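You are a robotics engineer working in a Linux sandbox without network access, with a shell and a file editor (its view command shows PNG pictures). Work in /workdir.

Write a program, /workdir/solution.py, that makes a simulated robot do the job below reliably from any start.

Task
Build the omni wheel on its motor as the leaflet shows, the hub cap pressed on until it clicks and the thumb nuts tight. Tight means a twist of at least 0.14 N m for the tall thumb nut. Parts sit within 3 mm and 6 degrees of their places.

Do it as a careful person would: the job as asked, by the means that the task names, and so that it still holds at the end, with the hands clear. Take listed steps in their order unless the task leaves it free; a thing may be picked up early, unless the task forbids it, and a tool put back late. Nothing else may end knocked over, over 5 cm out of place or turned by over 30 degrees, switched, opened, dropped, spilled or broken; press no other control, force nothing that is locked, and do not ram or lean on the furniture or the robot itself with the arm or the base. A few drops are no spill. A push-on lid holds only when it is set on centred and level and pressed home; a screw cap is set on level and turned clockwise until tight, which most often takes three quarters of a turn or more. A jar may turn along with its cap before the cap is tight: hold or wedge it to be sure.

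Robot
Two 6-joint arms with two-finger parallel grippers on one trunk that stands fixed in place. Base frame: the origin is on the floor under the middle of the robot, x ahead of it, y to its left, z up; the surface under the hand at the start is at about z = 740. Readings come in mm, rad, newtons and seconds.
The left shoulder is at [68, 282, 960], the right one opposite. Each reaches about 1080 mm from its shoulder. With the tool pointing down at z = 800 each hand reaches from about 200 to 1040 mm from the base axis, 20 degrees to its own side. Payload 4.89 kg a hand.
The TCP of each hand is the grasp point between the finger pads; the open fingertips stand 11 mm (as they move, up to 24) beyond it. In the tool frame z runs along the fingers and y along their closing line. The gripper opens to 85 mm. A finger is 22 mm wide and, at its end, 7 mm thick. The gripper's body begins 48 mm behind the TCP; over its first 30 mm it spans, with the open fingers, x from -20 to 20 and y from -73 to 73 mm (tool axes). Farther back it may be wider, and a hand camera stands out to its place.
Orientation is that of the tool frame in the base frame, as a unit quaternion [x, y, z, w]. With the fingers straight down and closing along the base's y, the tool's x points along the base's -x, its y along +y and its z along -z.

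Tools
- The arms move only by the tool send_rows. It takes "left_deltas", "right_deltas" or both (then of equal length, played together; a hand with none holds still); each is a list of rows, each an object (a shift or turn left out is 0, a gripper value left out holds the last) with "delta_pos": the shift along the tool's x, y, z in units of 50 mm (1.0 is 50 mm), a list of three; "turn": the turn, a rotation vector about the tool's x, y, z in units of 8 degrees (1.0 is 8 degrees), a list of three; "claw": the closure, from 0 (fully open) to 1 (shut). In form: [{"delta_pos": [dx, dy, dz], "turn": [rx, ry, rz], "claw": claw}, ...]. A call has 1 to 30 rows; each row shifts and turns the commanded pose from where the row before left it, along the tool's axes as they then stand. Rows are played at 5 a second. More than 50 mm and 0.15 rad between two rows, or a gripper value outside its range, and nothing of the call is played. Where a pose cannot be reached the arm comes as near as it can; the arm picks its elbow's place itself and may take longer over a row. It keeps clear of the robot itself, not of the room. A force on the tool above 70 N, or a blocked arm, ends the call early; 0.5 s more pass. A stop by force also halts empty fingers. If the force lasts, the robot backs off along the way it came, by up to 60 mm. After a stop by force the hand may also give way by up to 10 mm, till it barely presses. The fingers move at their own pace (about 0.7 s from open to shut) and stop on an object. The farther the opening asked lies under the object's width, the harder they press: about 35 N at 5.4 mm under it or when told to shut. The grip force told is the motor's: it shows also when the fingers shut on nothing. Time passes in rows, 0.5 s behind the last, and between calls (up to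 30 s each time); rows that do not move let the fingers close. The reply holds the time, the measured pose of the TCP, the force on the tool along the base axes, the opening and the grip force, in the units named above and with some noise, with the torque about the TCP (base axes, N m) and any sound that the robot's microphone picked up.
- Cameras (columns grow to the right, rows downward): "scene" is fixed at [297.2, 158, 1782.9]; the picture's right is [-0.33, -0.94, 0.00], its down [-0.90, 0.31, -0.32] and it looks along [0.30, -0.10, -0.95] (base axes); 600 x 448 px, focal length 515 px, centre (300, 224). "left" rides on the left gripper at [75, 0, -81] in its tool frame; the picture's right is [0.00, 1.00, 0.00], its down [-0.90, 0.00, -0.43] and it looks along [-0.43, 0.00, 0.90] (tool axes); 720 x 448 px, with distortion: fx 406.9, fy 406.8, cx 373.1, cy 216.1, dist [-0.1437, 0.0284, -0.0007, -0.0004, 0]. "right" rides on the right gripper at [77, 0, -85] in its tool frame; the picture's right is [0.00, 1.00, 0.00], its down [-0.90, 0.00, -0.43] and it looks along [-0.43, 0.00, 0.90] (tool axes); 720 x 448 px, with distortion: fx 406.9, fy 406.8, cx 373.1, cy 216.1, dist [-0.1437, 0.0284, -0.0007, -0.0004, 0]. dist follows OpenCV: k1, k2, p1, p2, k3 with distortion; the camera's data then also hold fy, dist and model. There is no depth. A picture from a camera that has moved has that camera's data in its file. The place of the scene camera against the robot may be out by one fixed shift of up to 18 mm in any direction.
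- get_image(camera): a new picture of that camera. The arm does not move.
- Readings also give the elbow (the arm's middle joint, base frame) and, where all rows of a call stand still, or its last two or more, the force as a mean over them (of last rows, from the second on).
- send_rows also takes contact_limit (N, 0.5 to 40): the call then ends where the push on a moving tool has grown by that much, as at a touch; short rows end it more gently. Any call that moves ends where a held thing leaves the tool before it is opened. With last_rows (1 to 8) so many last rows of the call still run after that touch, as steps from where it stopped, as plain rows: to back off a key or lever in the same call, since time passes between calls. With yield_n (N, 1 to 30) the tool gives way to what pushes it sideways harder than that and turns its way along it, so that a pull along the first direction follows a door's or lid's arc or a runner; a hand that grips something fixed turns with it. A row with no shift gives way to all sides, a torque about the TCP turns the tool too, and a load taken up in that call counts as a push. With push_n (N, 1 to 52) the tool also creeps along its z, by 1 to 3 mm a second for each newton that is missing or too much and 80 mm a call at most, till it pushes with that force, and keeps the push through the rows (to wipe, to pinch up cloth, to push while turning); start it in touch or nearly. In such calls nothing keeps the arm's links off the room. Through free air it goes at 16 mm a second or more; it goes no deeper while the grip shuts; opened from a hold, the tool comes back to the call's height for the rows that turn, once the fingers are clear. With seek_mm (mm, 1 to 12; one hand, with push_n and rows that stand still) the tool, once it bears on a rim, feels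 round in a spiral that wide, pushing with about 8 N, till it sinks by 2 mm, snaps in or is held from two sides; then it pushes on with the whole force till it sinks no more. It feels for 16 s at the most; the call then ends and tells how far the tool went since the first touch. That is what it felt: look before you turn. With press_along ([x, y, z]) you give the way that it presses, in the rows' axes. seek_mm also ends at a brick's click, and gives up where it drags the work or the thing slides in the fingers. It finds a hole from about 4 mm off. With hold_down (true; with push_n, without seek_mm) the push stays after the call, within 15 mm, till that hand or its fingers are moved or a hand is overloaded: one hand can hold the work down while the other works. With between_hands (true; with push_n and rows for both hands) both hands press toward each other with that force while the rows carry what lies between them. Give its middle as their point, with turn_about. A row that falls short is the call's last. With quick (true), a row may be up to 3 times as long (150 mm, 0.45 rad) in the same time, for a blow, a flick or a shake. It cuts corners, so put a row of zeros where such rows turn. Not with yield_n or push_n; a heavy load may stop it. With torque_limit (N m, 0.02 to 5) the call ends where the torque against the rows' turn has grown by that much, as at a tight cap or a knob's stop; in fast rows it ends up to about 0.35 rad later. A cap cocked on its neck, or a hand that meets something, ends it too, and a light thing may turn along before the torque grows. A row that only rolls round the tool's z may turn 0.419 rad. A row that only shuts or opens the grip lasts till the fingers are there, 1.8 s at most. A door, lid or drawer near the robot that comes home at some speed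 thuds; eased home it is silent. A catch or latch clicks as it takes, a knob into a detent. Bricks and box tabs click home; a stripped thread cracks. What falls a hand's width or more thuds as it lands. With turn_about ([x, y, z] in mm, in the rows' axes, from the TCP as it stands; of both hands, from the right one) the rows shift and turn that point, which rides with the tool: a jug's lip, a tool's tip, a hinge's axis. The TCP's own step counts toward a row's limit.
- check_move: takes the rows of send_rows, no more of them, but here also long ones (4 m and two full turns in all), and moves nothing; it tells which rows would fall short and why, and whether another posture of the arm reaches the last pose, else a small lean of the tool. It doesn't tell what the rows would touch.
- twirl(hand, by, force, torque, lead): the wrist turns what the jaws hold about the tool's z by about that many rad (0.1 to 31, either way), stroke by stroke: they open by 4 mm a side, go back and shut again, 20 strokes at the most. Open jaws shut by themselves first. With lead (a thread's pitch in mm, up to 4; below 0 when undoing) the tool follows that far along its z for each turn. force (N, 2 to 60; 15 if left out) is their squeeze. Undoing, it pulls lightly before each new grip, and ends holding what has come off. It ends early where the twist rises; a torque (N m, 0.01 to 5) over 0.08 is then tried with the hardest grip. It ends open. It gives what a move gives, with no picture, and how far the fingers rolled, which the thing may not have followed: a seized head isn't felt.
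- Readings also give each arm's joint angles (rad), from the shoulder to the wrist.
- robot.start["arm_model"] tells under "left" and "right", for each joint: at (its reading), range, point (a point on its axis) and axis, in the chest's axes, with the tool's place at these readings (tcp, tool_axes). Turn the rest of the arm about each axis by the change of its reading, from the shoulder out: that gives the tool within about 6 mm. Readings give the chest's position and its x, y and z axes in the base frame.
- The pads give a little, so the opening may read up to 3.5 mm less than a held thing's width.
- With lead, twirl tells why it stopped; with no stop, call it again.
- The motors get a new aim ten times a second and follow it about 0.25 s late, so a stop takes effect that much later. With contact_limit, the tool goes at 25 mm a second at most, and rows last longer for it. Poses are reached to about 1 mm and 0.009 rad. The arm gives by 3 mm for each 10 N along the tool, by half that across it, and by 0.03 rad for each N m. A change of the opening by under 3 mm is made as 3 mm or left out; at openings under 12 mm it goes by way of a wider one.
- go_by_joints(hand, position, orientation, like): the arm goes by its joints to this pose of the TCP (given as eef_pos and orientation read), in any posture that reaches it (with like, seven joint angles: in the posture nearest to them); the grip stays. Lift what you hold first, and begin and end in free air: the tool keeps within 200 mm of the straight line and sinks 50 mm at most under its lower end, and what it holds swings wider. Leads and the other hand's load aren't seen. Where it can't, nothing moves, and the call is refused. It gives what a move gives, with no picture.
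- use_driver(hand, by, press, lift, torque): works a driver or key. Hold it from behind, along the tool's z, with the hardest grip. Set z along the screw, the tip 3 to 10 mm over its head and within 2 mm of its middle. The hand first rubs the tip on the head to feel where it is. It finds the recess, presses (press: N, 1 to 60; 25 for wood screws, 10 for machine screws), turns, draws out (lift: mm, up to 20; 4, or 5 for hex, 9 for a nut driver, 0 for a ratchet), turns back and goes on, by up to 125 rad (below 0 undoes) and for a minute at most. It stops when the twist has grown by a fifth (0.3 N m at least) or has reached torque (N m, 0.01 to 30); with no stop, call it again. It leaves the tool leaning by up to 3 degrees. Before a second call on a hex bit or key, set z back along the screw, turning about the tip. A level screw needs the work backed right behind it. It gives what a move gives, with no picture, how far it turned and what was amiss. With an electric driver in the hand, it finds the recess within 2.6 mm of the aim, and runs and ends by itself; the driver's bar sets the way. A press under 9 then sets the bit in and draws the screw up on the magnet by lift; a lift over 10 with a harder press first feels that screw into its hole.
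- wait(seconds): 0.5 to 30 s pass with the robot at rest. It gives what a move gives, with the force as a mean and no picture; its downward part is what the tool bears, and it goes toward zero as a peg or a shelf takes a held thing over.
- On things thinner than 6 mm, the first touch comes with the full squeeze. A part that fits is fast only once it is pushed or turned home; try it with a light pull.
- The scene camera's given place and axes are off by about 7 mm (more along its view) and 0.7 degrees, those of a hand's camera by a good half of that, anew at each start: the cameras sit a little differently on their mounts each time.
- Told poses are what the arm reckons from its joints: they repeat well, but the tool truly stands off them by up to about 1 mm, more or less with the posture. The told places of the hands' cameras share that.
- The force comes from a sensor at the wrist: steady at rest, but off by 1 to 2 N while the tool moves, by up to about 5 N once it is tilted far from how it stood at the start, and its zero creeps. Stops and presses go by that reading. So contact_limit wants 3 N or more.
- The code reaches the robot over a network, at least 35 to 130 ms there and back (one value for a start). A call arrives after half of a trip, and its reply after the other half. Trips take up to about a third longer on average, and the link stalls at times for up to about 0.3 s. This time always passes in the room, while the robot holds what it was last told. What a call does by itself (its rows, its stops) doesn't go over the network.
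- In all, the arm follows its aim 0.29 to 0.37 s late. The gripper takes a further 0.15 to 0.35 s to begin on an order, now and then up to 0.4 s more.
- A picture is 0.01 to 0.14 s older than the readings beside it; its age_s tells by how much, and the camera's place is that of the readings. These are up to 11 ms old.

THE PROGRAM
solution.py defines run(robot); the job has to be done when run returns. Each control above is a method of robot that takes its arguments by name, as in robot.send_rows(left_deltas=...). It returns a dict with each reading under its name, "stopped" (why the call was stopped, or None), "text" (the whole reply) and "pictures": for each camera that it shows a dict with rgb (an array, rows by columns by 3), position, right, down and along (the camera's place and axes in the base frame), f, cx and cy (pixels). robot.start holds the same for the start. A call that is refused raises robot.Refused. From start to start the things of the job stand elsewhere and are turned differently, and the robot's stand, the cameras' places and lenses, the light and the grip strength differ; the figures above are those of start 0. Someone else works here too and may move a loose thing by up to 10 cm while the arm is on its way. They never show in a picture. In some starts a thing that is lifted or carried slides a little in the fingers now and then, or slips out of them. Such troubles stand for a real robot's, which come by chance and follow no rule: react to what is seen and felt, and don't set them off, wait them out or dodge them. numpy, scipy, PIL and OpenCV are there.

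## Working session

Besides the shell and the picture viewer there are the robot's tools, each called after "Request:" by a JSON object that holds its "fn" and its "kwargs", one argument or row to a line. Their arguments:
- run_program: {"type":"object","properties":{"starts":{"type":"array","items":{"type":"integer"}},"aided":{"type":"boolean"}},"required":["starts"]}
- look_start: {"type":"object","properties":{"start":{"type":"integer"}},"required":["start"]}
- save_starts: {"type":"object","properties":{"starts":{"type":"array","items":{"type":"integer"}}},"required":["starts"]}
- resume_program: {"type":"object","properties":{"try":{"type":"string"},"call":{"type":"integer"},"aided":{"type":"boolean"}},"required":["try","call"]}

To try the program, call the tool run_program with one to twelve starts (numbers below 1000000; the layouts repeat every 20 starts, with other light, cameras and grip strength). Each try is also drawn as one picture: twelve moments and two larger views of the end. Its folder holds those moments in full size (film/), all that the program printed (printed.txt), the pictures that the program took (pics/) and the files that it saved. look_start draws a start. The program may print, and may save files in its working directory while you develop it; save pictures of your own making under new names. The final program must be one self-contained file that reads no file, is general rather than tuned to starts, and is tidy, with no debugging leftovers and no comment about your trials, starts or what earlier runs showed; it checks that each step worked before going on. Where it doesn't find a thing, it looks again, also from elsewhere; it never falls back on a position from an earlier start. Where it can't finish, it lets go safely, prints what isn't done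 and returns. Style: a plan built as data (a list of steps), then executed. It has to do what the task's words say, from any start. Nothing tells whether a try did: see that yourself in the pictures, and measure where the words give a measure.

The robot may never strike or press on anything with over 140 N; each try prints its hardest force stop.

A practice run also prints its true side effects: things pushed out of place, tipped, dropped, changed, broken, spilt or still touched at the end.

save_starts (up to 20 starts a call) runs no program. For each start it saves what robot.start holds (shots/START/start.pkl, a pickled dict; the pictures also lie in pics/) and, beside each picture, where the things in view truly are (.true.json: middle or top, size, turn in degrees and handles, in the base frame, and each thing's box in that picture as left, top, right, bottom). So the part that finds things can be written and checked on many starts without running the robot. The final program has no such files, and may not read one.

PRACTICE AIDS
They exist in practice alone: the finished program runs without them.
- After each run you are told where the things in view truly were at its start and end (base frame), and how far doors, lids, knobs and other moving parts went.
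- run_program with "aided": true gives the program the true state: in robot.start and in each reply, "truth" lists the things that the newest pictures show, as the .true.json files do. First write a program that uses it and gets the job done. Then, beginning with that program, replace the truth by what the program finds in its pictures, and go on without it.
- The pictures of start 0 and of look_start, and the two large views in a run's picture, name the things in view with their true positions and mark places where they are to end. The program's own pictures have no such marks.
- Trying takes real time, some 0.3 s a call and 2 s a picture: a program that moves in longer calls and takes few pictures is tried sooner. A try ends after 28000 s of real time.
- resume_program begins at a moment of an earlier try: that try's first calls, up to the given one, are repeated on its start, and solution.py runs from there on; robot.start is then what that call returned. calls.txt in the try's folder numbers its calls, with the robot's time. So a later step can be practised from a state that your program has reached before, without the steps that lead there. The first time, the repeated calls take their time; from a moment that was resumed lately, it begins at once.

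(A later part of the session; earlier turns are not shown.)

```bash
cd /workdir && cat src/50_arm.py src/60_cell.py src/65_calibrate.py
```

```text
# ---------------------------------------------------------------- the arms

DOWN = turn(Y, 180)
LENS_SLANT = 25.5
LENS = shift(76, 0, -83) @ turn(Z, 90) @ turn(X, -LENS_SLANT)
OPEN, PAD_HALF = 85.0, 11.5
PARK = np.array([400, 560, TABLE + 280])
TOOL_LENGTH, WRIST_LINK, WRIST_OFFSET, WRIST_RADIUS, FULL_STRETCH = 242.0, 100.0, 133.0, 60.0, 815.0

# What a hand holds: the part's frame in the tool's frame is held, and it was taken at the tool frame origin.
Load = collections.namedtuple("Load", "kind grip held origin")
# spare is the room left to the arm's nearest limit, and yaw is counted on past half a turn as the wrist rolls.
Posture = collections.namedtuple("Posture", "spare stretch roll yaw wrist_joints")


class Trouble(Exception):
    """A try at a step went wrong; the step is begun anew from what can be seen."""


def pointing_down(point, yaw, pitch=0.0):
    """A tool frame with its camera behind the heading yaw, and the fingers swung ahead by pitch."""
    return upright(*point, yaw) @ turn(Y, -pitch) @ DOWN


def tool_lean(frame):
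    return lean(frame @ DOWN)


def row_between(start, goal):
    local = gap(np.eye(4), inverse(start) @ goal)
    return {"delta_pos": (local[:3] / 50).tolist(), "turn": (np.degrees(local[3:]) / 8).tolist()}


@functools.lru_cache(maxsize=None)
def hand_points(width):
    """Points all over the hand at this opening, in the tool's frame."""
    tip, half = fingertip(width), width / 2
    boxes = [((-PAD_HALF, half, tip - 38), (PAD_HALF, half + 8, tip), 4),
             ((-12, half + 5, tip - 42), (12, half + 13, tip - 6), 5),
             ((-19, 0, tip - 68), (19, half + 33, tip - 42.5), 10),
             ((-21, 0, -103), (21, 62 + half / 3.5, tip - 68), 14),
             ((-38, 0, -250), (38, 38, -100), 20),
             ((-57, 0, -122), (-30, 20, -82), 14),
             ((60, 0, -118), (99, 25, -82), 14)]
    grids = [itertools.product(*[np.linspace(a, b, int((b - a) / step) + 2) for a, b in zip(low, high)])
             for low, high, step in boxes]
    points = np.array(list(itertools.chain(*grids)))
    return np.concatenate([points, points * (1, -1, 1)])


class Arm:
    """One arm. aim is its commanded tool frame; mount and motor are what its camera has learnt."""

    def __init__(self, robot, readings, sounds, name):
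        self.robot, self.readings, self.sounds, self.name = robot, readings, sounds, name
        self.base = np.add(readings["chest position"], readings["arm_model"][name]["point"][0])
        self.side = np.sign(self.base[1])
        self.other_arm = np.linspace(self.base[:2] * (1, -1), PARK[:2] * (1, -self.side), 4)
        self.bias, self.mount, self.motor = np.zeros(3), np.eye(4), None
        self.aim, self.load, self.parked = self.frame, None, False

    @property
    def frame(self):
        frame = shift(*(self.readings[self.name + "_eef_pos"] + self.bias))
        frame[:3, :3] = Rotation.from_quat(self.readings[self.name + "_orientation"]).as_matrix()
        return frame

    @property
    def width(self):
        return self.readings[self.name + "_width"]

    def azimuth(self, point):
        return heading(np.subtract(point[:2], self.base[:2]))

    def posture(self, frame):
        wrist = frame[:3, 3] - TOOL_LENGTH * frame[:3, 2]
        distance = max(apart(wrist, self.base), WRIST_OFFSET)
        plane = self.azimuth(wrist) + self.side * np.degrees(np.arcsin(WRIST_OFFSET / distance))
        ahead, sideways = polar(1.0, plane), polar(1.0, plane + 90)
        link = unit(np.cross(frame[:3, 2], sideways))
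        bend = 90 - abs(angle_between(frame[:3, 2], sideways) - 90)
        inner = wrist - WRIST_LINK * link
        stretch = np.hypot((inner - self.base) @ ahead, inner[2] - self.base[2])
        roll = heading(-link @ frame[:3, :2])
        yaw = plane + roll + wrap(heading(frame[:3, 1]) - 90 - plane - roll)
        joints = np.array([wrist, inner, inner + self.side * WRIST_OFFSET * sideways])
        to_other = np.hypot(*(np.r_[joints[:, :2], [frame[:2, 3]]][:, None] - self.other_arm).T).min()
        spare = min(FULL_STRETCH - stretch, stretch - 200, distance - 180, to_other - 210,
                    2 * (160 - abs(roll)), 3 * (bend - 22))
        return Posture(spare, stretch, roll, yaw, joints)

    def body(self, frame, width):
        """Points all over the hand and the wrist at this tool frame."""
        shell = WRIST_RADIUS * np.array([X, -X, Y, -Y, -Z])
        wrist = (self.posture(frame).wrist_joints[:, None] + shell).reshape(-1, 3)
        return np.concatenate([carry(frame, hand_points(round(width))), wrist])

    def within_reach(self, frame):
        """The frame, drawn in as far as the arm's length demands."""
        for _ in range(25):
            if self.posture(frame).stretch > FULL_STRETCH - 3:
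                frame = shift(*polar(-5.0, self.azimuth(frame[:3, 3]))) @ frame
        return frame

    def way(self, start, goal, pace):
        """Tool frames from start to goal, one row apart."""
        yaws = self.posture(start).yaw, self.posture(goal).yaw
        first, last = turn(Z, -yaws[0]) @ start, turn(Z, -yaws[1]) @ goal
        tipping, stride = gap(first, last), goal[:3, 3] - start[:3, 3]
        swing = abs(yaws[1] - yaws[0]) + np.degrees(np.linalg.norm(tipping[3:]))
        count = max(1, int(np.ceil(max(np.linalg.norm(stride) / pace, swing / 7.5) - 0.02)))
        frames = []
        for share in np.linspace(0, 1, count + 1):
            frames.append(turn(Z, np.interp(share, (0, 1), yaws)) @ nudge(first, share * tipping))
            frames[-1][:3, 3] = start[:3, 3] + share * stride
        return frames

    def call(self, control, **arguments):
        """Works one of the robot's controls; gives why it was stopped, if it was."""
        reply = getattr(self.robot, control)(**arguments)
        self.readings.update(reply)
        self.sounds += re.findall(r"heard: (.*)", reply["text"])
        if reply["stopped"]:
            self.aim = self.frame
        if self.load and abs(self.width - self.load.grip.width) > 4.5:
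            raise Trouble(f"the {self.load.kind.name} slipped")
        return reply["stopped"]

    def send(self, rows, **options):
        for first in range(0, len(rows), 30):
            stopped = self.call("send_rows", **{self.name + "_deltas": rows[first:first + 30]}, **options)
            if stopped:
                return stopped
        return None

    def follow(self, goals, pace, rest=0, **options):
        rows = []
        for goal in goals:
            way = self.way(self.aim, goal, pace)
            rows += [row_between(a, b) for a, b in zip(way, way[1:])]
            self.aim = goal
        self.parked = False
        return self.send(rows + [{}] * rest, **options)

    def move(self, *goals, pace=48.0):
        """Goes through these tool frames in free air."""
        start = self.aim
        stopped = self.follow(goals, pace, rest=1)
        miss = gap(goals[-1], self.frame)
        if stopped or np.linalg.norm(miss[:3]) > 6:
            self.aim = self.frame
            raise Trouble(stopped or f"the {self.name} arm fell short")
        if np.linalg.norm(gap(start, self.aim)[:3]) > 40:
            self.aim = nudge(self.aim, 0.5 * miss)

    def feel_down(self, depth, limit, pace):
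        """Goes slowly down by depth; true if something pushed back with limit newtons first."""
        stopped = self.follow([raised(self.aim, -depth)], pace, contact_limit=limit)
        if stopped and "as much as was asked" not in stopped:
            raise Trouble(stopped)
        return bool(stopped)

    def settle(self, goal, tolerance):
        """Goes to a nearby goal and nudges the tool until it reads within tolerance of it."""
        for gain in (1.0, 0.8, 0.8, 0.8, 0.8, 0.8, 0.8):
            miss = gap(self.frame, goal)
            if np.abs(miss[:3] @ goal[:3, :3]).max() <= tolerance and np.linalg.norm(miss[3:]) < 0.008:
                return
            self.move(nudge(self.aim, gain * miss), pace=8)

    def grip(self, width):
        self.send([{"claw": float(np.clip(1 - width / OPEN, 0, 1))}])

    def release(self):
        """Opens a little and draws the fingers up clear of what they held."""
        self.load = None
        self.grip(self.width + 7.5)
        self.move(raised(self.aim, 14), pace=7)

    def look(self):
        data = self.robot.get_image(camera=self.name)["pictures"][self.name]
        return Picture(data, self.frame, self.width, self.mount)


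# ---------------------------------------------------------------- the work cell

CLUTTER = 50.0
STATIONS = [(x, y, TABLE) for y in (-300, -30, 240, 510) for x in (430, 720)]

# A place to look for a part; one that is astray may lie anyhow and on top of other things.
Lead = collections.namedtuple("Lead", "point astray")


def roof(points, posts, margin):
    """The height of the posts, grown by margin, under each point."""
    x, y, radius, top = np.reshape(posts, (-1, 4)).T
    over = np.hypot(points[:, :1] - x, points[:, 1:2] - y) < radius + margin
    return np.where(over, top + margin, TABLE).max(axis=1, initial=TABLE)


class Cell:
    """The robot and all that is known of the table."""

    def __init__(self, robot):
        readings = dict(robot.start)
        self.robot, self.sounds = robot, []
        self.arms = {name: Arm(robot, readings, self.sounds, name) for name in ("left", "right")}
        self.motor = None
        self.back = WORK_AREA[1]  # the hands stay short of this x, and so of the leaflet
        self.overview, self.overview_shift = None, np.eye(4)
        self.leads = collections.defaultdict(list)
        self.filled = {}  # seat: the frame of its part on the motor, as it was seen
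        self.begun = set()  # seats that may hold a part
        self.spurned = []  # grasps that failed

    def arms_for(self, point):
        """The arms, the better one first, for work between this point and the motor."""
        return sorted(self.arms.values(), key=lambda arm: max(apart(arm.base, point), apart(arm.base, self.motor)))

    def seat_frame(self, arm, seat):
        return arm.motor @ (self.filled[seat.disc.seat] if seat.disc else np.eye(4)) @ seat.frame

    def screened(self, arm, shape, frame):
        """The shape at this frame, without the edges that other parts on the wheel or in the hand hide."""
        parts = [(seat.kind, arm.motor @ place) for seat, place in self.filled.items()]
        parts += [(arm.load.kind, arm.frame @ arm.load.held)] if arm.load else []
        return shape.behind(Screen(kind.shape, inverse(frame) @ other) for kind, other in parts
                            if np.linalg.norm(other[:3, 3] - frame[:3, 3]) > 10)

    def posts(self):
        """Upright cylinders (x, y, radius, top) that cover the motor and all that is on it."""
        if self.motor is None:
            return [(0, 0, 2000, TABLE + SHAFT_TOP)]
        own = [((0, 0, PLATE_TOP), 66), ((0, 0, FLANGE_TOP), 44), ((0, 0, SHAFT_TOP), 6)]
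        own += [(polar(70.0, angle, 16.0), 18) for angle in (45, 135, 225, 315)]
        own += [(polar(STUD_RING, angle, STUD_TOP), 3) for angle in STUD_ANGLES]
        tops = carry(self.motor, [top for top, _ in own])
        posts = [(x, y, radius, z) for (x, y, z), (_, radius) in zip(tops, own)]
        for seat in self.begun:
            if seat in self.filled or not seat.disc:
                posts += seat.kind.posts(self.motor @ self.filled.get(seat, seat.frame))
        return posts

    def hides(self, eye, point):
        """Whether the wheel stands between the eye and a point on the table."""
        if self.motor is None or apart(point, self.motor) < RIM + 5:
            return False
        sight = point + np.arange(25, 400, 8)[:, None] * unit(eye - point)
        return bool((sight[:, 2] < roof(sight, self.posts(), 8)).any())

    def clear(self, points, posts, margin, spot, clutter=CLUTTER, trust=0.0):
        """Whether the points keep off the posts, the table, unknown clutter round the spot, and the back.

        Within trust of the spot there is known to be room beyond the back.
        """
        away = np.hypot(*(points[:, :2] - spot[:2]).T)
        ground = TABLE + np.clip(0.6 * (away - 40), 0.5, clutter)
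        wall = TABLE + 5 * (points[:, 0] - self.back) * (away > trust)
        return bool((points[:, 2] > np.max([ground, wall, roof(points, posts, margin)], axis=0)).all())

    def travel(self, arm, goal):
        """Goes straight up, low over all that is on the way, and straight down to the goal."""
        for other in self.arms.values():
            if other is not arm:
                self.park(other)
        self.cross(arm, goal)

    def cross(self, arm, goal):
        way, posts, heights = arm.way(arm.aim, goal, 42), self.posts(), []
        for frame in way:
            points = arm.body(frame, arm.width)
            if arm.load:
                points = np.concatenate([points, carry(frame @ arm.load.held, arm.load.kind.hull)])
            needed = np.maximum(roof(points, posts, 22) - 10, TABLE + CLUTTER)
            heights.append(frame[2, 3] + (needed - points[:, 2]).max())
        heights = ndimage.maximum_filter1d(heights, 3, mode="nearest")
        way = [arm.within_reach(raised(frame, max(0.0, height - frame[2, 3]))) for frame, height in zip(way, heights)]
        arm.move(way[0], *way, way[-1], goal)

    def park(self, arm):
        if not arm.parked:
            self.cross(arm, pointing_down(PARK * (1, arm.side, 1), 0))
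            arm.parked = True

    def view(self, arm, point, yaw, distance, slant=LENS_SLANT, unlike=None):
        """A picture of the point, from as near to the wish as the arm, the room and the sight allow.

        With unlike, it is taken from quite another direction than that picture.
        """
        point, posts = np.asarray(point, float), self.posts()
        changes = itertools.product(range(-180, 180, 20), (0, -10, 10, 20, 30), (0, 40, 90))
        for swing, tip, retreat in sorted(changes, key=lambda change: np.abs(change) @ (0.4, 1, 0.3)):
            frame = pointing_down((0, 0, 0), yaw + swing, slant + tip - LENS_SLANT)
            frame[:3, 3] = point - carry(frame @ LENS, (distance + retreat) * Z)
            eye = (frame @ LENS)[:3, 3]
            if unlike is not None and angle_between(eye - point, unlike.eye - point) < 28:
                continue
            if (arm.posture(frame).spare > 5 and not self.hides(eye, point)
                    and self.clear(arm.body(frame, OPEN) - 10 * Z, posts, 5, point)):
                self.travel(arm, frame)
                if arm.width < OPEN - 4:
                    arm.grip(OPEN)
                return arm.look()
        raise Trouble(f"the {arm.name} hand cannot look there")

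    def look_over(self):
        """Takes the fixed camera's picture of the table, with both arms out of the way."""
        for arm in self.arms.values():
            self.park(arm)
        self.overview = Picture(self.robot.get_image(camera="scene")["pictures"]["scene"])
        self.overview.frame = self.overview_shift @ self.overview.told
        return self.overview

    def free_spot(self, arm):
        """A bare stretch of table between the motor and this arm."""
        view = Overhead(self.look_over(), WORK_AREA, TABLE)
        bare = view.valid & (np.abs(view.grey - cv2.GaussianBlur(view.grey, (0, 0), 6)) < 0.07)
        bare &= (np.abs(view.grey - 1) < 0.25) & (np.ptp(view.rgb, axis=-1) < 0.2)
        room = ndimage.distance_transform_edt(np.pad(cv2.medianBlur(bare.astype(np.uint8), 3), 1))[1:-1, 1:-1]
        places = view.place(np.moveaxis(np.indices(room.shape), 0, -1))
        wish = self.motor[:2, 3] + 220 * unit(arm.base[:2] - self.motor[:2, 3])
        score = np.minimum(room, 90) - 0.15 * np.linalg.norm(places - wish, axis=-1)
        score[np.linalg.norm(places - self.motor[:2, 3], axis=-1) < 170] = -np.inf
        return np.r_[places.reshape(-1, 2)[score.argmax()], TABLE]


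# ---------------------------------------------------------------- finding the motor

def motor_in(picture, window):
    level, free = (20, 20, 20, 0.1, 0.1, 10), (20, 20, 20, 5, 5, 10)
    for spot in spot_motor(picture, window):
        frames = [spot @ turn(Z, yaw) for yaw in range(-45, 45, 5)]
        for reaches, keep in ((WIDE[:3], 3), (WIDE, 1)):
            frames = [fit([picture], MOTOR, frame, level, reaches) for frame in frames]
            frames = sorted(frames, key=lambda frame: -agreement([picture], MOTOR, frame))[:keep]
        frame = fit([picture], MOTOR, frames[0], free)
        if agreement([picture], MOTOR, frame) > 0.6:
            return frame
    return None


def hand_eye(pictures, seen):
    """The camera's offset from its told place, and the motor's frame, from several sightings."""
    local = [inverse(picture.frame) @ frame for picture, frame in zip(pictures, seen)]
    noise = np.array([0.25, 0.25, 0.3, 0.004, 0.004, 0.002])

    def unpack(values):
        return nudge(np.eye(4), values[:6]), upright(*values[6:])

    def misses(values):
        mount, motor = unpack(values)
        gaps = [gap(picture.told @ mount @ frame, motor) / noise for picture, frame in zip(pictures, local)]
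        return np.r_[np.ravel(gaps), (values[8] - TABLE) / 0.3, values[:3] / 15, values[3:6] / 0.03]

    first = np.r_[np.zeros(6), seen[0][:3, 3], heading(seen[0][:3, 0])]
    return unpack(optimize.least_squares(misses, first, loss="soft_l1", x_scale="jac").x)


def reading_bias(pictures):
    """The level offset between the told camera places and the told tool places."""
    rows = np.concatenate([np.c_[picture.tool[:3, :3], np.eye(3)[:, :2]] for picture in pictures])
    offsets = np.concatenate([picture.told[:3, 3] - picture.tool[:3, 3] for picture in pictures])
    return np.r_[np.linalg.lstsq(rows, offsets, rcond=None)[0][3:], 0.0]


def survey(cell):
    """Finds the motor, and how far back the parts lie."""
    overview = cell.look_over()
    discs = [spot for disc in DISCS for spot in disc.spot(overview, WORK_AREA, TABLE)[:1]]
    spots = [spot[:3, 3] for spot in spot_motor(overview, WORK_AREA)]
    for point in spots + STATIONS:
        arm = min(cell.arms.values(), key=lambda arm: apart(arm.base, point))
        motor = motor_in(cell.view(arm, point + FLANGE_TOP * Z, 0, 310, 20), window_about(point, 200))
        if motor is not None:
            break
    else:
        raise Trouble("the motor is not to be seen")
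    for spot in spots:
        if apart(spot, motor) < 45:
            cell.overview_shift = shift(*(motor[:2, 3] - spot[:2]))
    overview.frame = cell.overview_shift @ overview.told
    cell.motor = upright(*motor[:2, 3], TABLE, heading(motor[:3, 0]))
    cell.back = max([(cell.overview_shift @ disc)[0, 3] + RIM for disc in discs] + [motor[0, 3] + 2 * RIM])
    for kind in DISCS + (ROLLER, CAP):
        cell.leads[kind] = leads_in_overview(cell, kind)
    note("motor", cell.motor, "shift", cell.overview_shift[:2, 3], "back", cell.back, {k.name: len(v) for k, v in cell.leads.items()})


def calibrate(cell, name):
    """Learns how the hand's camera sits, and where the studs stand, by looking at the motor from all round."""
    arm, pictures, seen = cell.arms[name], [], []
    for yaw, slant, distance in ((0, 20, 310), (-85, 25, 235), (0, 42, 245), (85, 25, 235), (40, 12, 225)):
        picture = cell.view(arm, cell.motor[:3, 3] + FLANGE_TOP * Z, -arm.side * yaw, distance, slant)
        frame = motor_in(picture, window_about(cell.motor[:3, 3], 110))
        if frame is not None:
            pictures.append(picture)
            seen.append(frame @ turn(Z, 90 * np.round(wrap(heading(cell.motor[:3, 0]) - heading(frame[:3, 0])) / 90)))
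    if len(pictures) < 4:
        raise Trouble("the motor was lost from sight")
    arm.mount, motor = hand_eye(pictures, seen)
    for picture in pictures:
        picture.frame = picture.told @ arm.mount
    if agreement(pictures, MOTOR, motor) < 0.6:
        raise Trouble("the sightings of the motor do not agree")
    angle = max(range(-60, 60, 2), key=lambda angle: agreement(pictures[1:], STUDS, motor @ turn(Z, angle), 2.0))
    motor = fit(pictures, STUDS, motor @ turn(Z, angle), (0.02, 0.02, 0.02, 0.01, 0.01, 3), (3, 2, 2))
    for other in cell.arms.values():
        if other.motor is not None:
            motor = motor @ turn(Z, 120 * np.round(wrap(heading(other.motor[:3, 0]) - heading(motor[:3, 0])) / 120))
    bias = reading_bias(pictures)
    arm.bias, arm.aim = arm.bias + bias, shift(*bias) @ arm.aim
    cell.motor = arm.motor = motor
    note(arm.name, "mount", arm.mount, "motor", motor, "bias", bias, [agreement([p], MOTOR, motor) for p in pictures])
```

```bash
cd /workdir && cat src/70_fetch.py
```

```text
# ---------------------------------------------------------------- finding a loose part

# A part's frame, and posts that cover the like parts round it.
Sighting = collections.namedtuple("Sighting", "frame neighbours")


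def leads_in_overview(cell, kind):
    """Where the fixed camera saw parts of that kind; those near the motor go first, while the wheel is low."""
    points = [spot[:3, 3] for spot in kind.spot(cell.overview, WORK_AREA, TABLE)]
    if kind.round:
        points.sort(key=lambda point: (min(apart(point, cell.motor), 150), point[1]))
    if cell.filled:
        points = [point for point in points if apart(point, cell.motor) > RIM + 5
                  and not cell.hides(cell.overview.eye, point)]
    return [Lead(point, False) for point in points]


def leads_from_above(cell, kind, point, yaw):
    """Where a hand's camera, from high above the point, sees parts of that kind."""
    arm = min(cell.arms.values(), key=lambda arm: apart(arm.base, point))
    picture = cell.view(arm, point, yaw, 370, 20)
    frames = recognise(picture, kind, WORK_AREA, least=0.5)
    note("sweep", point, [(f[:2, 3].round(), round(agreement([picture], kind.shape, f), 2)) for f in frames])
    return [Lead(frame[:3, 3], False) for frame in frames if apart(frame, cell.motor) > RIM]


def search(cell, kind):
    """Gives leads: the remembered ones, those of a new overview, and those of a sweep over the table."""
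    leads = cell.leads[kind]

    def used_up(more):
        leads.extend(more)
        while leads:
            yield leads.pop(0)

    yield from used_up([])
    if kind is not NUT:
        cell.look_over()
        yield from used_up(leads_in_overview(cell, kind))
    round_wheel = [(carry(cell.motor, polar(130.0, angle)), angle + 180) for angle in (-90, 180, 90, 0)]
    stations = [(np.array(station), 0) for station in STATIONS]
    for point, yaw in stations[:4] + round_wheel + stations[4:]:
        yield from used_up(leads_from_above(cell, kind, point, yaw))
    cell.look_over()
    doubtful = leads_in_overview(cell, kind) + [Lead(cell.motor[:3, 3] + FLANGE_TOP * Z, True)]
    yield from used_up(lead._replace(astray=True) for lead in doubtful)


def floors_near(cell, point):
    """The heights at which a part that has gone astray near this point may lie."""
    floors = [TABLE, TABLE + 12, TABLE + 26]
    if apart(point, cell.motor) < 180:
        top = max([FLANGE_TOP] + [cell.filled[disc.seat][2, 3] + disc.face
                                  for disc in DISCS if disc.seat in cell.filled])
        floors += list(TABLE + np.arange(top - 15, SHAFT_TOP, 15))
    return floors


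def look_again(cell, arm, kind, first, frame, distance):
    """The part's frame from this picture and a second one from another side; None if they don't bear it out."""
    point = frame[:3, 3]
    second = cell.view(arm, point, arm.azimuth(point), distance, unlike=first)
    sight = unit(point - first.eye)
    axes = sight, unit(np.cross(sight, point - second.eye))
    frames = [fit([first, second], kind.shape, slide(second, kind.shape, guess, 10, axes)[1],
                  (5, 5, 5, 10, 10, 10), (4, 3, 2, 2, 2)) for guess in (frame, frame @ FLIP)]
    frame = max(frames, key=lambda frame: agreement([first, second], kind.shape, frame))
    shares = [agreement([picture], kind.shape, frame) for picture in (first, second)]
    note("two views", frame, heading(frame[:3, 2]), shares, [agreement([first, second], kind.shape, f) for f in frames])
    return frame if min(shares) > 0.55 and np.mean(shares) > 0.65 else None


def squared(frame):
    """A lying round part's frame, spun about its axis so that its x points down."""
    return frame if standing(frame) else frame @ turn(Z, heading(-frame[2, :2]))


def examine(cell, arm, kind, lead):
    """Looks closely at a lead. Gives a sighting of the nearest loose part, or None."""
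    point, distance = lead.point, 185 + 0.6 * kind.size[0]
    floors = floors_near(cell, point) if lead.astray else (TABLE,)
    seated = [arm.motor @ frame for seat, frame in cell.filled.items() if seat.kind is kind]
    for attempt in range(3):
        picture = cell.view(arm, point, arm.azimuth(point), distance + 60 * (lead.astray and not attempt))
        frames = [frame for frame in recognise(picture, kind, window_about(point, 140), floors, 0.55)
                  if all(off_sight(picture, frame, other) > 5 for other in seated)]
        note("examine", kind.name, point, lead.astray, [(f[:3, 3].round(1), round(agreement([picture], kind.shape, f), 2)) for f in frames])
        if not frames:
            return None
        frame, *others = sorted(frames, key=lambda frame: apart(frame, point))
        centred, point = apart(frame, point) < 35, frame[:3, 3]
        if not centred:
            continue
        if kind is NUT or not kind.rests_on_table(frame) or agreement([picture], kind.shape, frame) < 0.8:
            frame = look_again(cell, arm, kind, picture, frame, distance)
        if frame is not None:
            return Sighting(squared(frame), [post for other in others for post in kind.posts(other)])
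    return None


# ---------------------------------------------------------------- choosing a grasp

# The part is taken at the tool frame grasp and let go at the tool frame place.
Route = collections.namedtuple("Route", "effort grip grasp place")


def grasps_of(kind, frame, grips):
    """Gives each grip and tool frame that takes the part with the fingertips clear of what it rests on."""
    pitches = (0, 15, -15, 25, -25, 30, -30, 35, -35, 45, -45) if kind.round else (0, 3, 6, 10)
    for grip in grips:
        stand = frame @ shift(z=grip.at)
        if not standing(frame):
            stand, room, yaws = stand @ turn(Y, -90), kind.size[0], (90, 270) if grip.ends else (0, 180)
        elif not grip.ends:
            stand, room = stand if frame[2, 2] > 0 else stand @ FLIP, grip.half
            yaws = range(0, 360, 20 if kind.round else 60)
        else:
            continue
        for yaw, pitch in itertools.product(yaws, pitches):
            sine, cosine = np.sin(np.radians(pitch)), np.cos(np.radians(pitch))
            offset = 0 if grip.ends else 6 * sine
            beyond = min(grip.beyond, (room - 1.2 - (PAD_HALF - abs(offset)) * abs(sine)) / cosine)
            yield grip, stand @ pointing_down((0, 0, 0), yaw, pitch) @ shift(-offset, 0, beyond - fingertip(grip.width))


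def effort(arm, frame):
    """How awkward this tool frame is for the arm; without end where it is out of reach."""
    posture = arm.posture(frame)
    if posture.spare < 1:
        return np.inf
    pointing_home = max(0, -frame[0, 2])
    return (tool_lean(frame) / 12) ** 2 + abs(posture.roll) / 40 + max(0, 2 - posture.spare / 15) + 5 * pointing_home


def plan_route(cell, arm, kind, sighting, grips, goals, most_lean, clutter=CLUTTER):
    """The easiest way with room to spare to take the sighted part to one of the goals, or None."""
    frame, options = sighting.frame, []
    for grip, grasp in grasps_of(kind, frame, grips):
        failures = sum(np.linalg.norm(gap(grasp, other) * np.repeat([1, 25], 3)) < 8 for other in cell.spurned)
        camera_over_part = grasp[2, 0] > 0.2
        options.append((effort(arm, grasp) + 15 * failures + 4 * camera_over_part, grip, grasp))
    posts, best = cell.posts(), Route(np.inf, None, None, None)
    posts += [(x, y, radius - 3.5, top - 3) for x, y, radius, top in sighting.neighbours]
    for margin, penalty in ((7, 0), (2.5, 10)):

        def roomy(tool, grip, spot, clutter):
            return cell.clear(arm.body(tool, grip.opening), posts, margin, spot[:3, 3], clutter, trust=90)

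        for cost, grip, grasp in sorted(options, key=lambda option: option[0]):
            if cost + penalty >= best.effort or not roomy(grasp, grip, frame, CLUTTER):
                continue
            for goal in goals:
                place = goal @ inverse(frame) @ grasp
                total = cost + penalty + effort(arm, place) if tool_lean(place) <= most_lean else np.inf
                if total < best.effort and (tool_lean(place) < 12 or roomy(place, grip, goal, clutter)):
                    best = Route(total, grip, grasp, place)
    return best if best.grip else None


def direct_route(cell, arm, seat, sighting):
    """The route that takes the part straight to the seat."""
    goals = [cell.seat_frame(arm, seat) @ twin for twin in seat.kind.twins]
    return plan_route(cell, arm, seat.kind, sighting, seat.kind.grips[:1], goals, seat.lean)


def relay_route(cell, arm, seat, sighting):
    """The route that takes the part to a bare spot, and leaves it so that it has a direct route from there."""
    kind, spot = seat.kind, cell.free_spot(arm)
    rests = [upright(*spot, yaw) @ rest for rest in kind.rests
             for yaw in ([0] if kind.round and standing(rest) else range(0, 360, 30))]
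    onward = [direct_route(cell, arm, seat, Sighting(rest, [])) for rest in rests]
    note("relay to", spot, [r and round(r.effort) for r in onward])
    for _, index in sorted((route.effort, index) for index, route in enumerate(onward) if route):
        goals = [rests[index] @ twin for twin in kind.twins]
        route = plan_route(cell, arm, kind, sighting, kind.grips, goals, 50, clutter=15)
        if route:
            return route
    return None


# ---------------------------------------------------------------- taking and putting down

def come_down(cell, arm, grasp, opening):
    """Brings the open fingers down round a thing, feeling for anything in their way."""
    arm.grip(opening)
    cell.travel(arm, raised(grasp, 32))
    if not arm.feel_down(27, 6, pace=5):
        arm.settle(raised(grasp, 5), 0.7)
        arm.feel_down(arm.frame[2, 3] - grasp[2, 3], 6, pace=1.5)
    note("at grasp", gap(arm.frame, grasp)[:3], arm.readings[arm.name + "_ft_force"])
    if abs(arm.frame[2, 3] - grasp[2, 3]) > 2:
        raise Trouble("the fingers met something on their way down")


def take(cell, arm, kind, frame, route):
    grip = route.grip
    note("route", route.effort, "grasp", route.grasp, "place", route.place, "lean", tool_lean(route.grasp), tool_lean(route.place))
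    cell.spurned.append(route.grasp)
    cell.leads[kind].insert(0, Lead(frame[:3, 3], True))
    come_down(cell, arm, route.grasp, grip.opening)
    arm.grip(0)
    note("gripped", arm.width, arm.readings[arm.name + "_grasp_force"], arm.readings[arm.name + "_ft_force"])
    if not grip.width - 3.5 < arm.width < grip.width + 1.5:
        raise Trouble(f"the fingers did not get hold of the {kind.name}")
    cell.spurned.pop()
    cell.leads[kind].pop(0)
    held = inverse(arm.frame) @ frame
    arm.load = Load(kind, grip, shift(y=-carry(held, grip.at * Z)[1]) @ held, arm.frame)
    arm.move(raised(arm.aim, 16), pace=8)


def put_down(cell, arm, place):
    """Sets the load down on the table and keeps a lead to it."""
    kind, point = arm.load.kind, (place @ arm.load.held)[:3, 3]
    cell.travel(arm, raised(place, 24))
    arm.feel_down(30, 4, pace=2)
    arm.release()
    cell.leads[kind].insert(0, Lead(point, True))


def fetch(cell, seat):
    """Finds a part for the seat and picks it up. Gives the arm and the tool frame that seats the part."""
    kind, relays = seat.kind, 0
    for lead in search(cell, kind):
        arm = cell.arms_for(lead.point)[0]
        sighting = examine(cell, arm, kind, lead) if apart(arm.base, lead.point) < 1050 else None
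        for planner, other in itertools.product((direct_route, relay_route), cell.arms_for(lead.point)):
            route = sighting and planner(cell, other, seat, sighting)
            if route and other is not arm:
                arm, sighting = other, examine(cell, other, kind, lead._replace(point=sighting.frame[:3, 3]))
                route = sighting and planner(cell, arm, seat, sighting)
            if route:
                take(cell, arm, kind, sighting.frame, route)
                if planner is direct_route:
                    return arm, route.place
                put_down(cell, arm, route.place)
                relays += 1
                break
        if relays > 3:
            break
    raise Trouble(f"no {kind.name} to be had")
```

```bash
cd /workdir && cat src/80_steps.py src/90_plan.py
```

```text
# ---------------------------------------------------------------- seating a part

WIGGLES = ((0, 0), (0, 0), (1.2, 0), (-1.2, 0), (0, 0.9), (0, -0.9), (2.4, 0), (-2.4, 0))


def review_load(arm, picture):
    """Measures how the part sits in the fingers, where it may have slid."""
    kind, expected, axes = arm.load.kind, picture.tool @ arm.load.held, picture.tool[:3, :3]
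    slack = (3, 0.5, 3, 0.5, 10, 0.5) if kind.round else (9, 9, 9, 9, 9, 9)
    guesses = [nudge(expected, np.r_[0, 0, 0, np.radians(swing) * axes[:, 1]]) for swing in (0, -9, 9)]
    guesses += [slide(picture, kind.shape, guess, 10, (Y @ axes.T, Z @ axes.T))[1] for guess in guesses]
    frames = [fit([picture], kind.shape, guess, slack, reaches, axes)
              for guess in guesses for reaches in (WIDE, (3, 2, 2, 2))]
    frame = max(frames, key=lambda frame: agreement([picture], kind.shape, frame)
                - 0.04 * min(angle_between(frame[:3, 2], expected[:3, 2]), 4))
    note("in hand", agreement([picture], kind.shape, frame), in_axes(gap(expected, frame), axes), "width", arm.width)
    if agreement([picture], kind.shape, frame) < 0.5:
        raise Trouble(f"the {kind.name} is not to be seen in the fingers")
    sight = unit(expected[:3, 3] - picture.eye)
    depth = sight @ gap(expected, frame)[:3]
    if kind is ROLLER and abs(depth) < 2.6:  # a roller's outline tells its distance no better than this
        frame = shift(*-0.8 * depth * sight) @ frame
    arm.load = arm.load._replace(held=inverse(picture.tool) @ frame)


def wheel_shift(cell, arm, picture):
    """How far the picture shows the wheel off its known place; it makes up for the arm's own error there."""
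    disc = [disc for disc in DISCS if disc.seat in cell.filled][-1]
    known = arm.motor @ cell.filled[disc.seat]
    shape = cell.screened(arm, disc.shape, known)
    frame = fit([picture], shape, known, (1, 1, 0.1, 0.05, 0.05, 0.5), (4, 3, 2, 2))
    note("wheel", inverse(known) @ frame, agreement([picture], shape, frame))
    return frame @ inverse(known) if agreement([picture], shape, frame) > 0.55 else np.eye(4)


def aligned(place, load, target):
    """The tool frame nearest to place that brings the load to the target."""
    frame = place @ load.held
    step = min((gap(frame, target @ twin) for twin in load.kind.twins), key=lambda step: np.linalg.norm(step[3:]))
    if load.kind.round:
        step[3:] -= frame[:3, 2] * (frame[:3, 2] @ step[3:])
    return nudge(frame, step) @ inverse(load.held)


def insert(cell, arm, seat, place):
    """Carries the load over its seat, lowers it by touch, and lets go once it is all the way in."""
    kind, hover, posts = seat.kind, seat.entry + 12, cell.posts()
    cell.travel(arm, raised(place, hover))
    for ahead, aside in WIGGLES:
        picture = arm.look()
        review_load(arm, picture)
        error = wheel_shift(cell, arm, picture) if kind.round else np.eye(4)
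        goal = aligned(place, arm.load, error @ cell.seat_frame(arm, seat))
        cramped = tool_lean(goal) > 12 and not cell.clear(arm.body(goal, arm.width + 7.5), posts, 0, goal[:3, 3])
        if cramped or tool_lean(goal) > seat.lean + 4:
            raise Trouble(f"the {kind.name} sits askew in the fingers")
        goal = shift(*polar(ahead, heading(goal[:3, 1]) - 90) + aside * goal[:3, 1]) @ goal
        arm.settle(raised(goal, seat.entry + 2), 0.45)
        note("settled", gap(raised(goal, seat.entry + 2), arm.frame)[:3] @ goal[:3, :3])
        cell.begun.add(seat)
        limit, pace = (4, 1) if kind.round else (12, 2)
        end = 2.2 if kind is CAP else -0.8  # the cap is left loose, to be pressed home afterwards
        arm.feel_down(arm.frame[2, 3] - goal[2, 3] - end, limit, pace)
        height = arm.frame[2, 3] - goal[2, 3]
        note("down", gap(goal, arm.frame)[:3], arm.readings[arm.name + "_ft_force"])
        if height < seat.play[1]:
            arm.release()
            return
        arm.move(raised(arm.aim, hover - height), pace=8)
    raise Trouble(f"the {kind.name} does not go in")


def shows_seated(cell, arm, seat, picture):
    """Whether the picture shows a part in the seat. If so, its frame is noted."""
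    expected, (low, high) = cell.seat_frame(arm, seat), seat.play
    shape = cell.screened(arm, seat.kind.shape, expected)
    slack = (0.2, 0.2, 5, 2, 2, 2) if seat.kind.round else (5, 5, 5, 3, 3, 3)
    frames = [fit([picture], shape, raised(expected, rise), slack, (4, 3, 2, 2, 2)) for rise in np.arange(0, low, -3)]
    frame = max(frames, key=lambda frame: agreement([picture], shape, frame))
    seated = (agreement([picture], shape, frame) > 0.6 and apart(frame, expected) < 1.8
              and low - 1 < frame[2, 3] - expected[2, 3] < high + 1
              and angle_between(frame[:3, 2], expected[:3, 2]) < 5)
    note("seated", seat.kind.name, seated, gap(expected, frame)[:3], angle_between(frame[:3, 2], expected[:3, 2]), agreement([picture], shape, frame))
    if seated:
        cell.filled[seat] = inverse(arm.motor) @ frame
    return seated


def inspect(cell, arm, seat):
    """Looks at the seat, from a second side if need be; true if its part is in it."""
    cell.filled.pop(seat, None)
    kind, picture = seat.kind, None
    point = cell.seat_frame(arm, seat)[:3, 3]
    yaw = arm.posture(arm.aim).yaw if kind is ROLLER else arm.azimuth(point)
    distance, slant = 180 + 0.8 * kind.size[0], 40 if kind in (CAP, NUT) else LENS_SLANT
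    for _ in range(2):
        picture = cell.view(arm, point, yaw, distance, slant, unlike=picture)
        if shows_seated(cell, arm, seat, picture):
            return True
    return False


# ---------------------------------------------------------------- the steps

TIGHT = 0.2  # N m


def wheel_arm(cell):
    return cell.arms_for(cell.motor)[0]


def fill(cell, seat):
    """Puts a part into the seat, unless one is found there."""
    if seat in cell.begun and inspect(cell, wheel_arm(cell), seat):
        return
    cell.begun.discard(seat)
    arm, place = fetch(cell, seat)
    insert(cell, arm, seat, place)
    if not inspect(cell, arm, seat):
        cell.leads[seat.kind].insert(0, Lead(cell.seat_frame(arm, seat)[:3, 3], True))
        raise Trouble(f"the {seat.kind.name} does not sit right")


def check_rollers(cell, disc):
    """Looks that all of the disc's pockets are still filled, and fills those that are not."""
    arm = wheel_arm(cell)
    point = cell.seat_frame(arm, disc.seat)[:3, 3] + disc.face * Z
    picture = cell.view(arm, point, arm.azimuth(point), 230, 15)
    for seat in [seat for seat in disc.pockets if not shows_seated(cell, arm, seat, picture)]:
        fill(cell, seat)


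def cover(cell, disc, lower):
    """Lays a disc on the rollers of the lower one, once these are all in place."""
    if disc.seat in cell.begun and inspect(cell, wheel_arm(cell), disc.seat):
        return
    if not any(lead.astray for lead in cell.leads[disc]) or disc.seat in cell.begun:
        check_rollers(cell, lower)
    fill(cell, disc.seat)


def set_cap(cell):
    cell.sounds.clear()
    fill(cell, CAP_SEAT)


def press_cap(cell):
    """Pushes the cap on with the shut fingers, harder each time, until it has clicked."""
    if CAP_SEAT not in cell.filled:
        set_cap(cell)
    arm = wheel_arm(cell)
    top = cell.seat_frame(arm, CAP_SEAT)[:3, 3] + CAP_HALF * Z
    over = pointing_down(top + (fingertip(0) + 5) * Z, arm.azimuth(top))
    cell.travel(arm, raised(over, 10))
    arm.grip(0)
    for force in (25, 33, 40):
        arm.settle(over, 0.7)
        arm.feel_down(29, force, pace=1)
        clicked = re.search("snap|click", " ".join(cell.sounds))
        note("press", force, gap(over, arm.frame)[:3], cell.sounds)
        arm.move(over, pace=8)
        if clicked:
            break
    if not inspect(cell, arm, CAP_SEAT):
        raise Trouble("the hub cap is not on the shaft")
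    if not clicked:
        raise Trouble("the hub cap did not click")


def tighten(cell, seat):
    """Spins a nut down its stud from above, with the fingertips clear of the cap, until it takes the twist."""
    if seat not in cell.filled:
        fill(cell, seat)
    arm = wheel_arm(cell)
    stud = cell.seat_frame(arm, seat)[:3, 3]
    point = np.r_[stud[:2], cell.seat_frame(arm, CAP_SEAT)[2, 3] + CAP_HALF + 2 + fingertip(2 * HEAD_RADIUS)]
    come_down(cell, arm, pointing_down(point, arm.azimuth(point) + 40), 31)
    for _ in range(6):
        stopped = arm.call("twirl", hand=arm.name, by=31, force=15, torque=TIGHT, lead=1.0)
        note("twirl", stopped, arm.frame[:3, 3] - point, arm.posture(arm.frame).roll, arm.width, arm.readings[arm.name + "_joint angles"][-1])
        arm.aim = arm.frame
        if stopped:
            break
        arm.settle(pointing_down(point, arm.posture(arm.aim).yaw), 0.7)
    arm.follow([raised(arm.aim, 20)], 7)
    if not inspect(cell, arm, seat):
        cell.leads[NUT].insert(0, Lead(stud, True))
        raise Trouble("the thumb nut is not on its stud")
    gap_under = cell.filled[seat][2, 3] - NUT_HALF - cell.filled[BLUE.seat][2, 3] - BLUE.face
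    note("gap under", gap_under, cell.sounds)
    if "rose to the torque" not in (stopped or "") or gap_under > 2:
        raise Trouble("the thumb nut is not tight")


def withdraw(cell):
    for arm in cell.arms.values():
        cell.park(arm)


# ---------------------------------------------------------------- the plan

Step = collections.namedtuple("Step", "title action arguments")

PLAN = [
    Step("find the motor", survey, ()),
    Step("learn the right camera", calibrate, ("right",)),
    Step("learn the left camera", calibrate, ("left",)),
    Step("lay the green disc", fill, (GREEN.seat,)),
    *[Step(f"lay lower roller {n}", fill, (seat,)) for n, seat in enumerate(GREEN.pockets, 1)],
    Step("lay the white disc", cover, (WHITE, GREEN)),
    *[Step(f"lay upper roller {n}", fill, (seat,)) for n, seat in enumerate(WHITE.pockets, 1)],
    Step("lay the blue disc", cover, (BLUE, WHITE)),
    Step("set the hub cap on", set_cap, ()),
    Step("press the hub cap home", press_cap, ()),
    *[step for n, seat in enumerate(NUT_SEATS, 1) for step in (
        Step(f"set thumb nut {n} on", fill, (seat,)),
        Step(f"tighten thumb nut {n}", tighten, (seat,)))],
    *[Step(f"check that thumb nut {n} is still tight", tighten, (seat,)) for n, seat in enumerate(NUT_SEATS[:-1], 1)],
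    Step("take the hands away", withdraw, ()),
]
TRIES = 7


def empty_hands(cell):
    """Puts back what is still held, and keeps a lead to what has fallen."""
    for arm in cell.arms.values():
        load, arm.load = arm.load, None
        if load:
            arm.grip(0)
            if abs(arm.width - load.grip.width) < 4 or (load.kind.round and arm.width > 5):
                arm.load = load._replace(grip=load.grip._replace(width=arm.width))
                put_down(cell, arm, load.origin)
                continue
            below = (arm.frame @ load.held)[:3, 3]
            below[2] = roof(below[None], cell.posts(), 10)[0]
            cell.leads[load.kind].insert(0, Lead(below, True))
        if arm.width < OPEN - 10:
            arm.grip(arm.width + 8)


def attempt(cell, step, tries):
    """Tries a step until it works, emptying the hands after each failure; false if it never does."""
    for _ in range(tries):
        try:
            step.action(cell, *step.arguments)
            return True
        except (Trouble, cell.robot.Refused) as trouble:
            print(f"{step.title}: {trouble}")
            note("!! TROUBLE", step.title, trouble)
            if step.action is not empty_hands:
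                attempt(cell, Step("empty the hands", empty_hands, ()), 3)
    return False


def run(robot):
    cell = Cell(robot)
    undone = list(PLAN)
    while undone and attempt(cell, undone[0], TRIES):
        undone.pop(0)
    if undone:
        attempt(cell, PLAN[-1], 2)
        print("Not done: " + "; ".join(step.title for step in undone[:-1] or undone))
    else:
        print("The wheel is built.")
```

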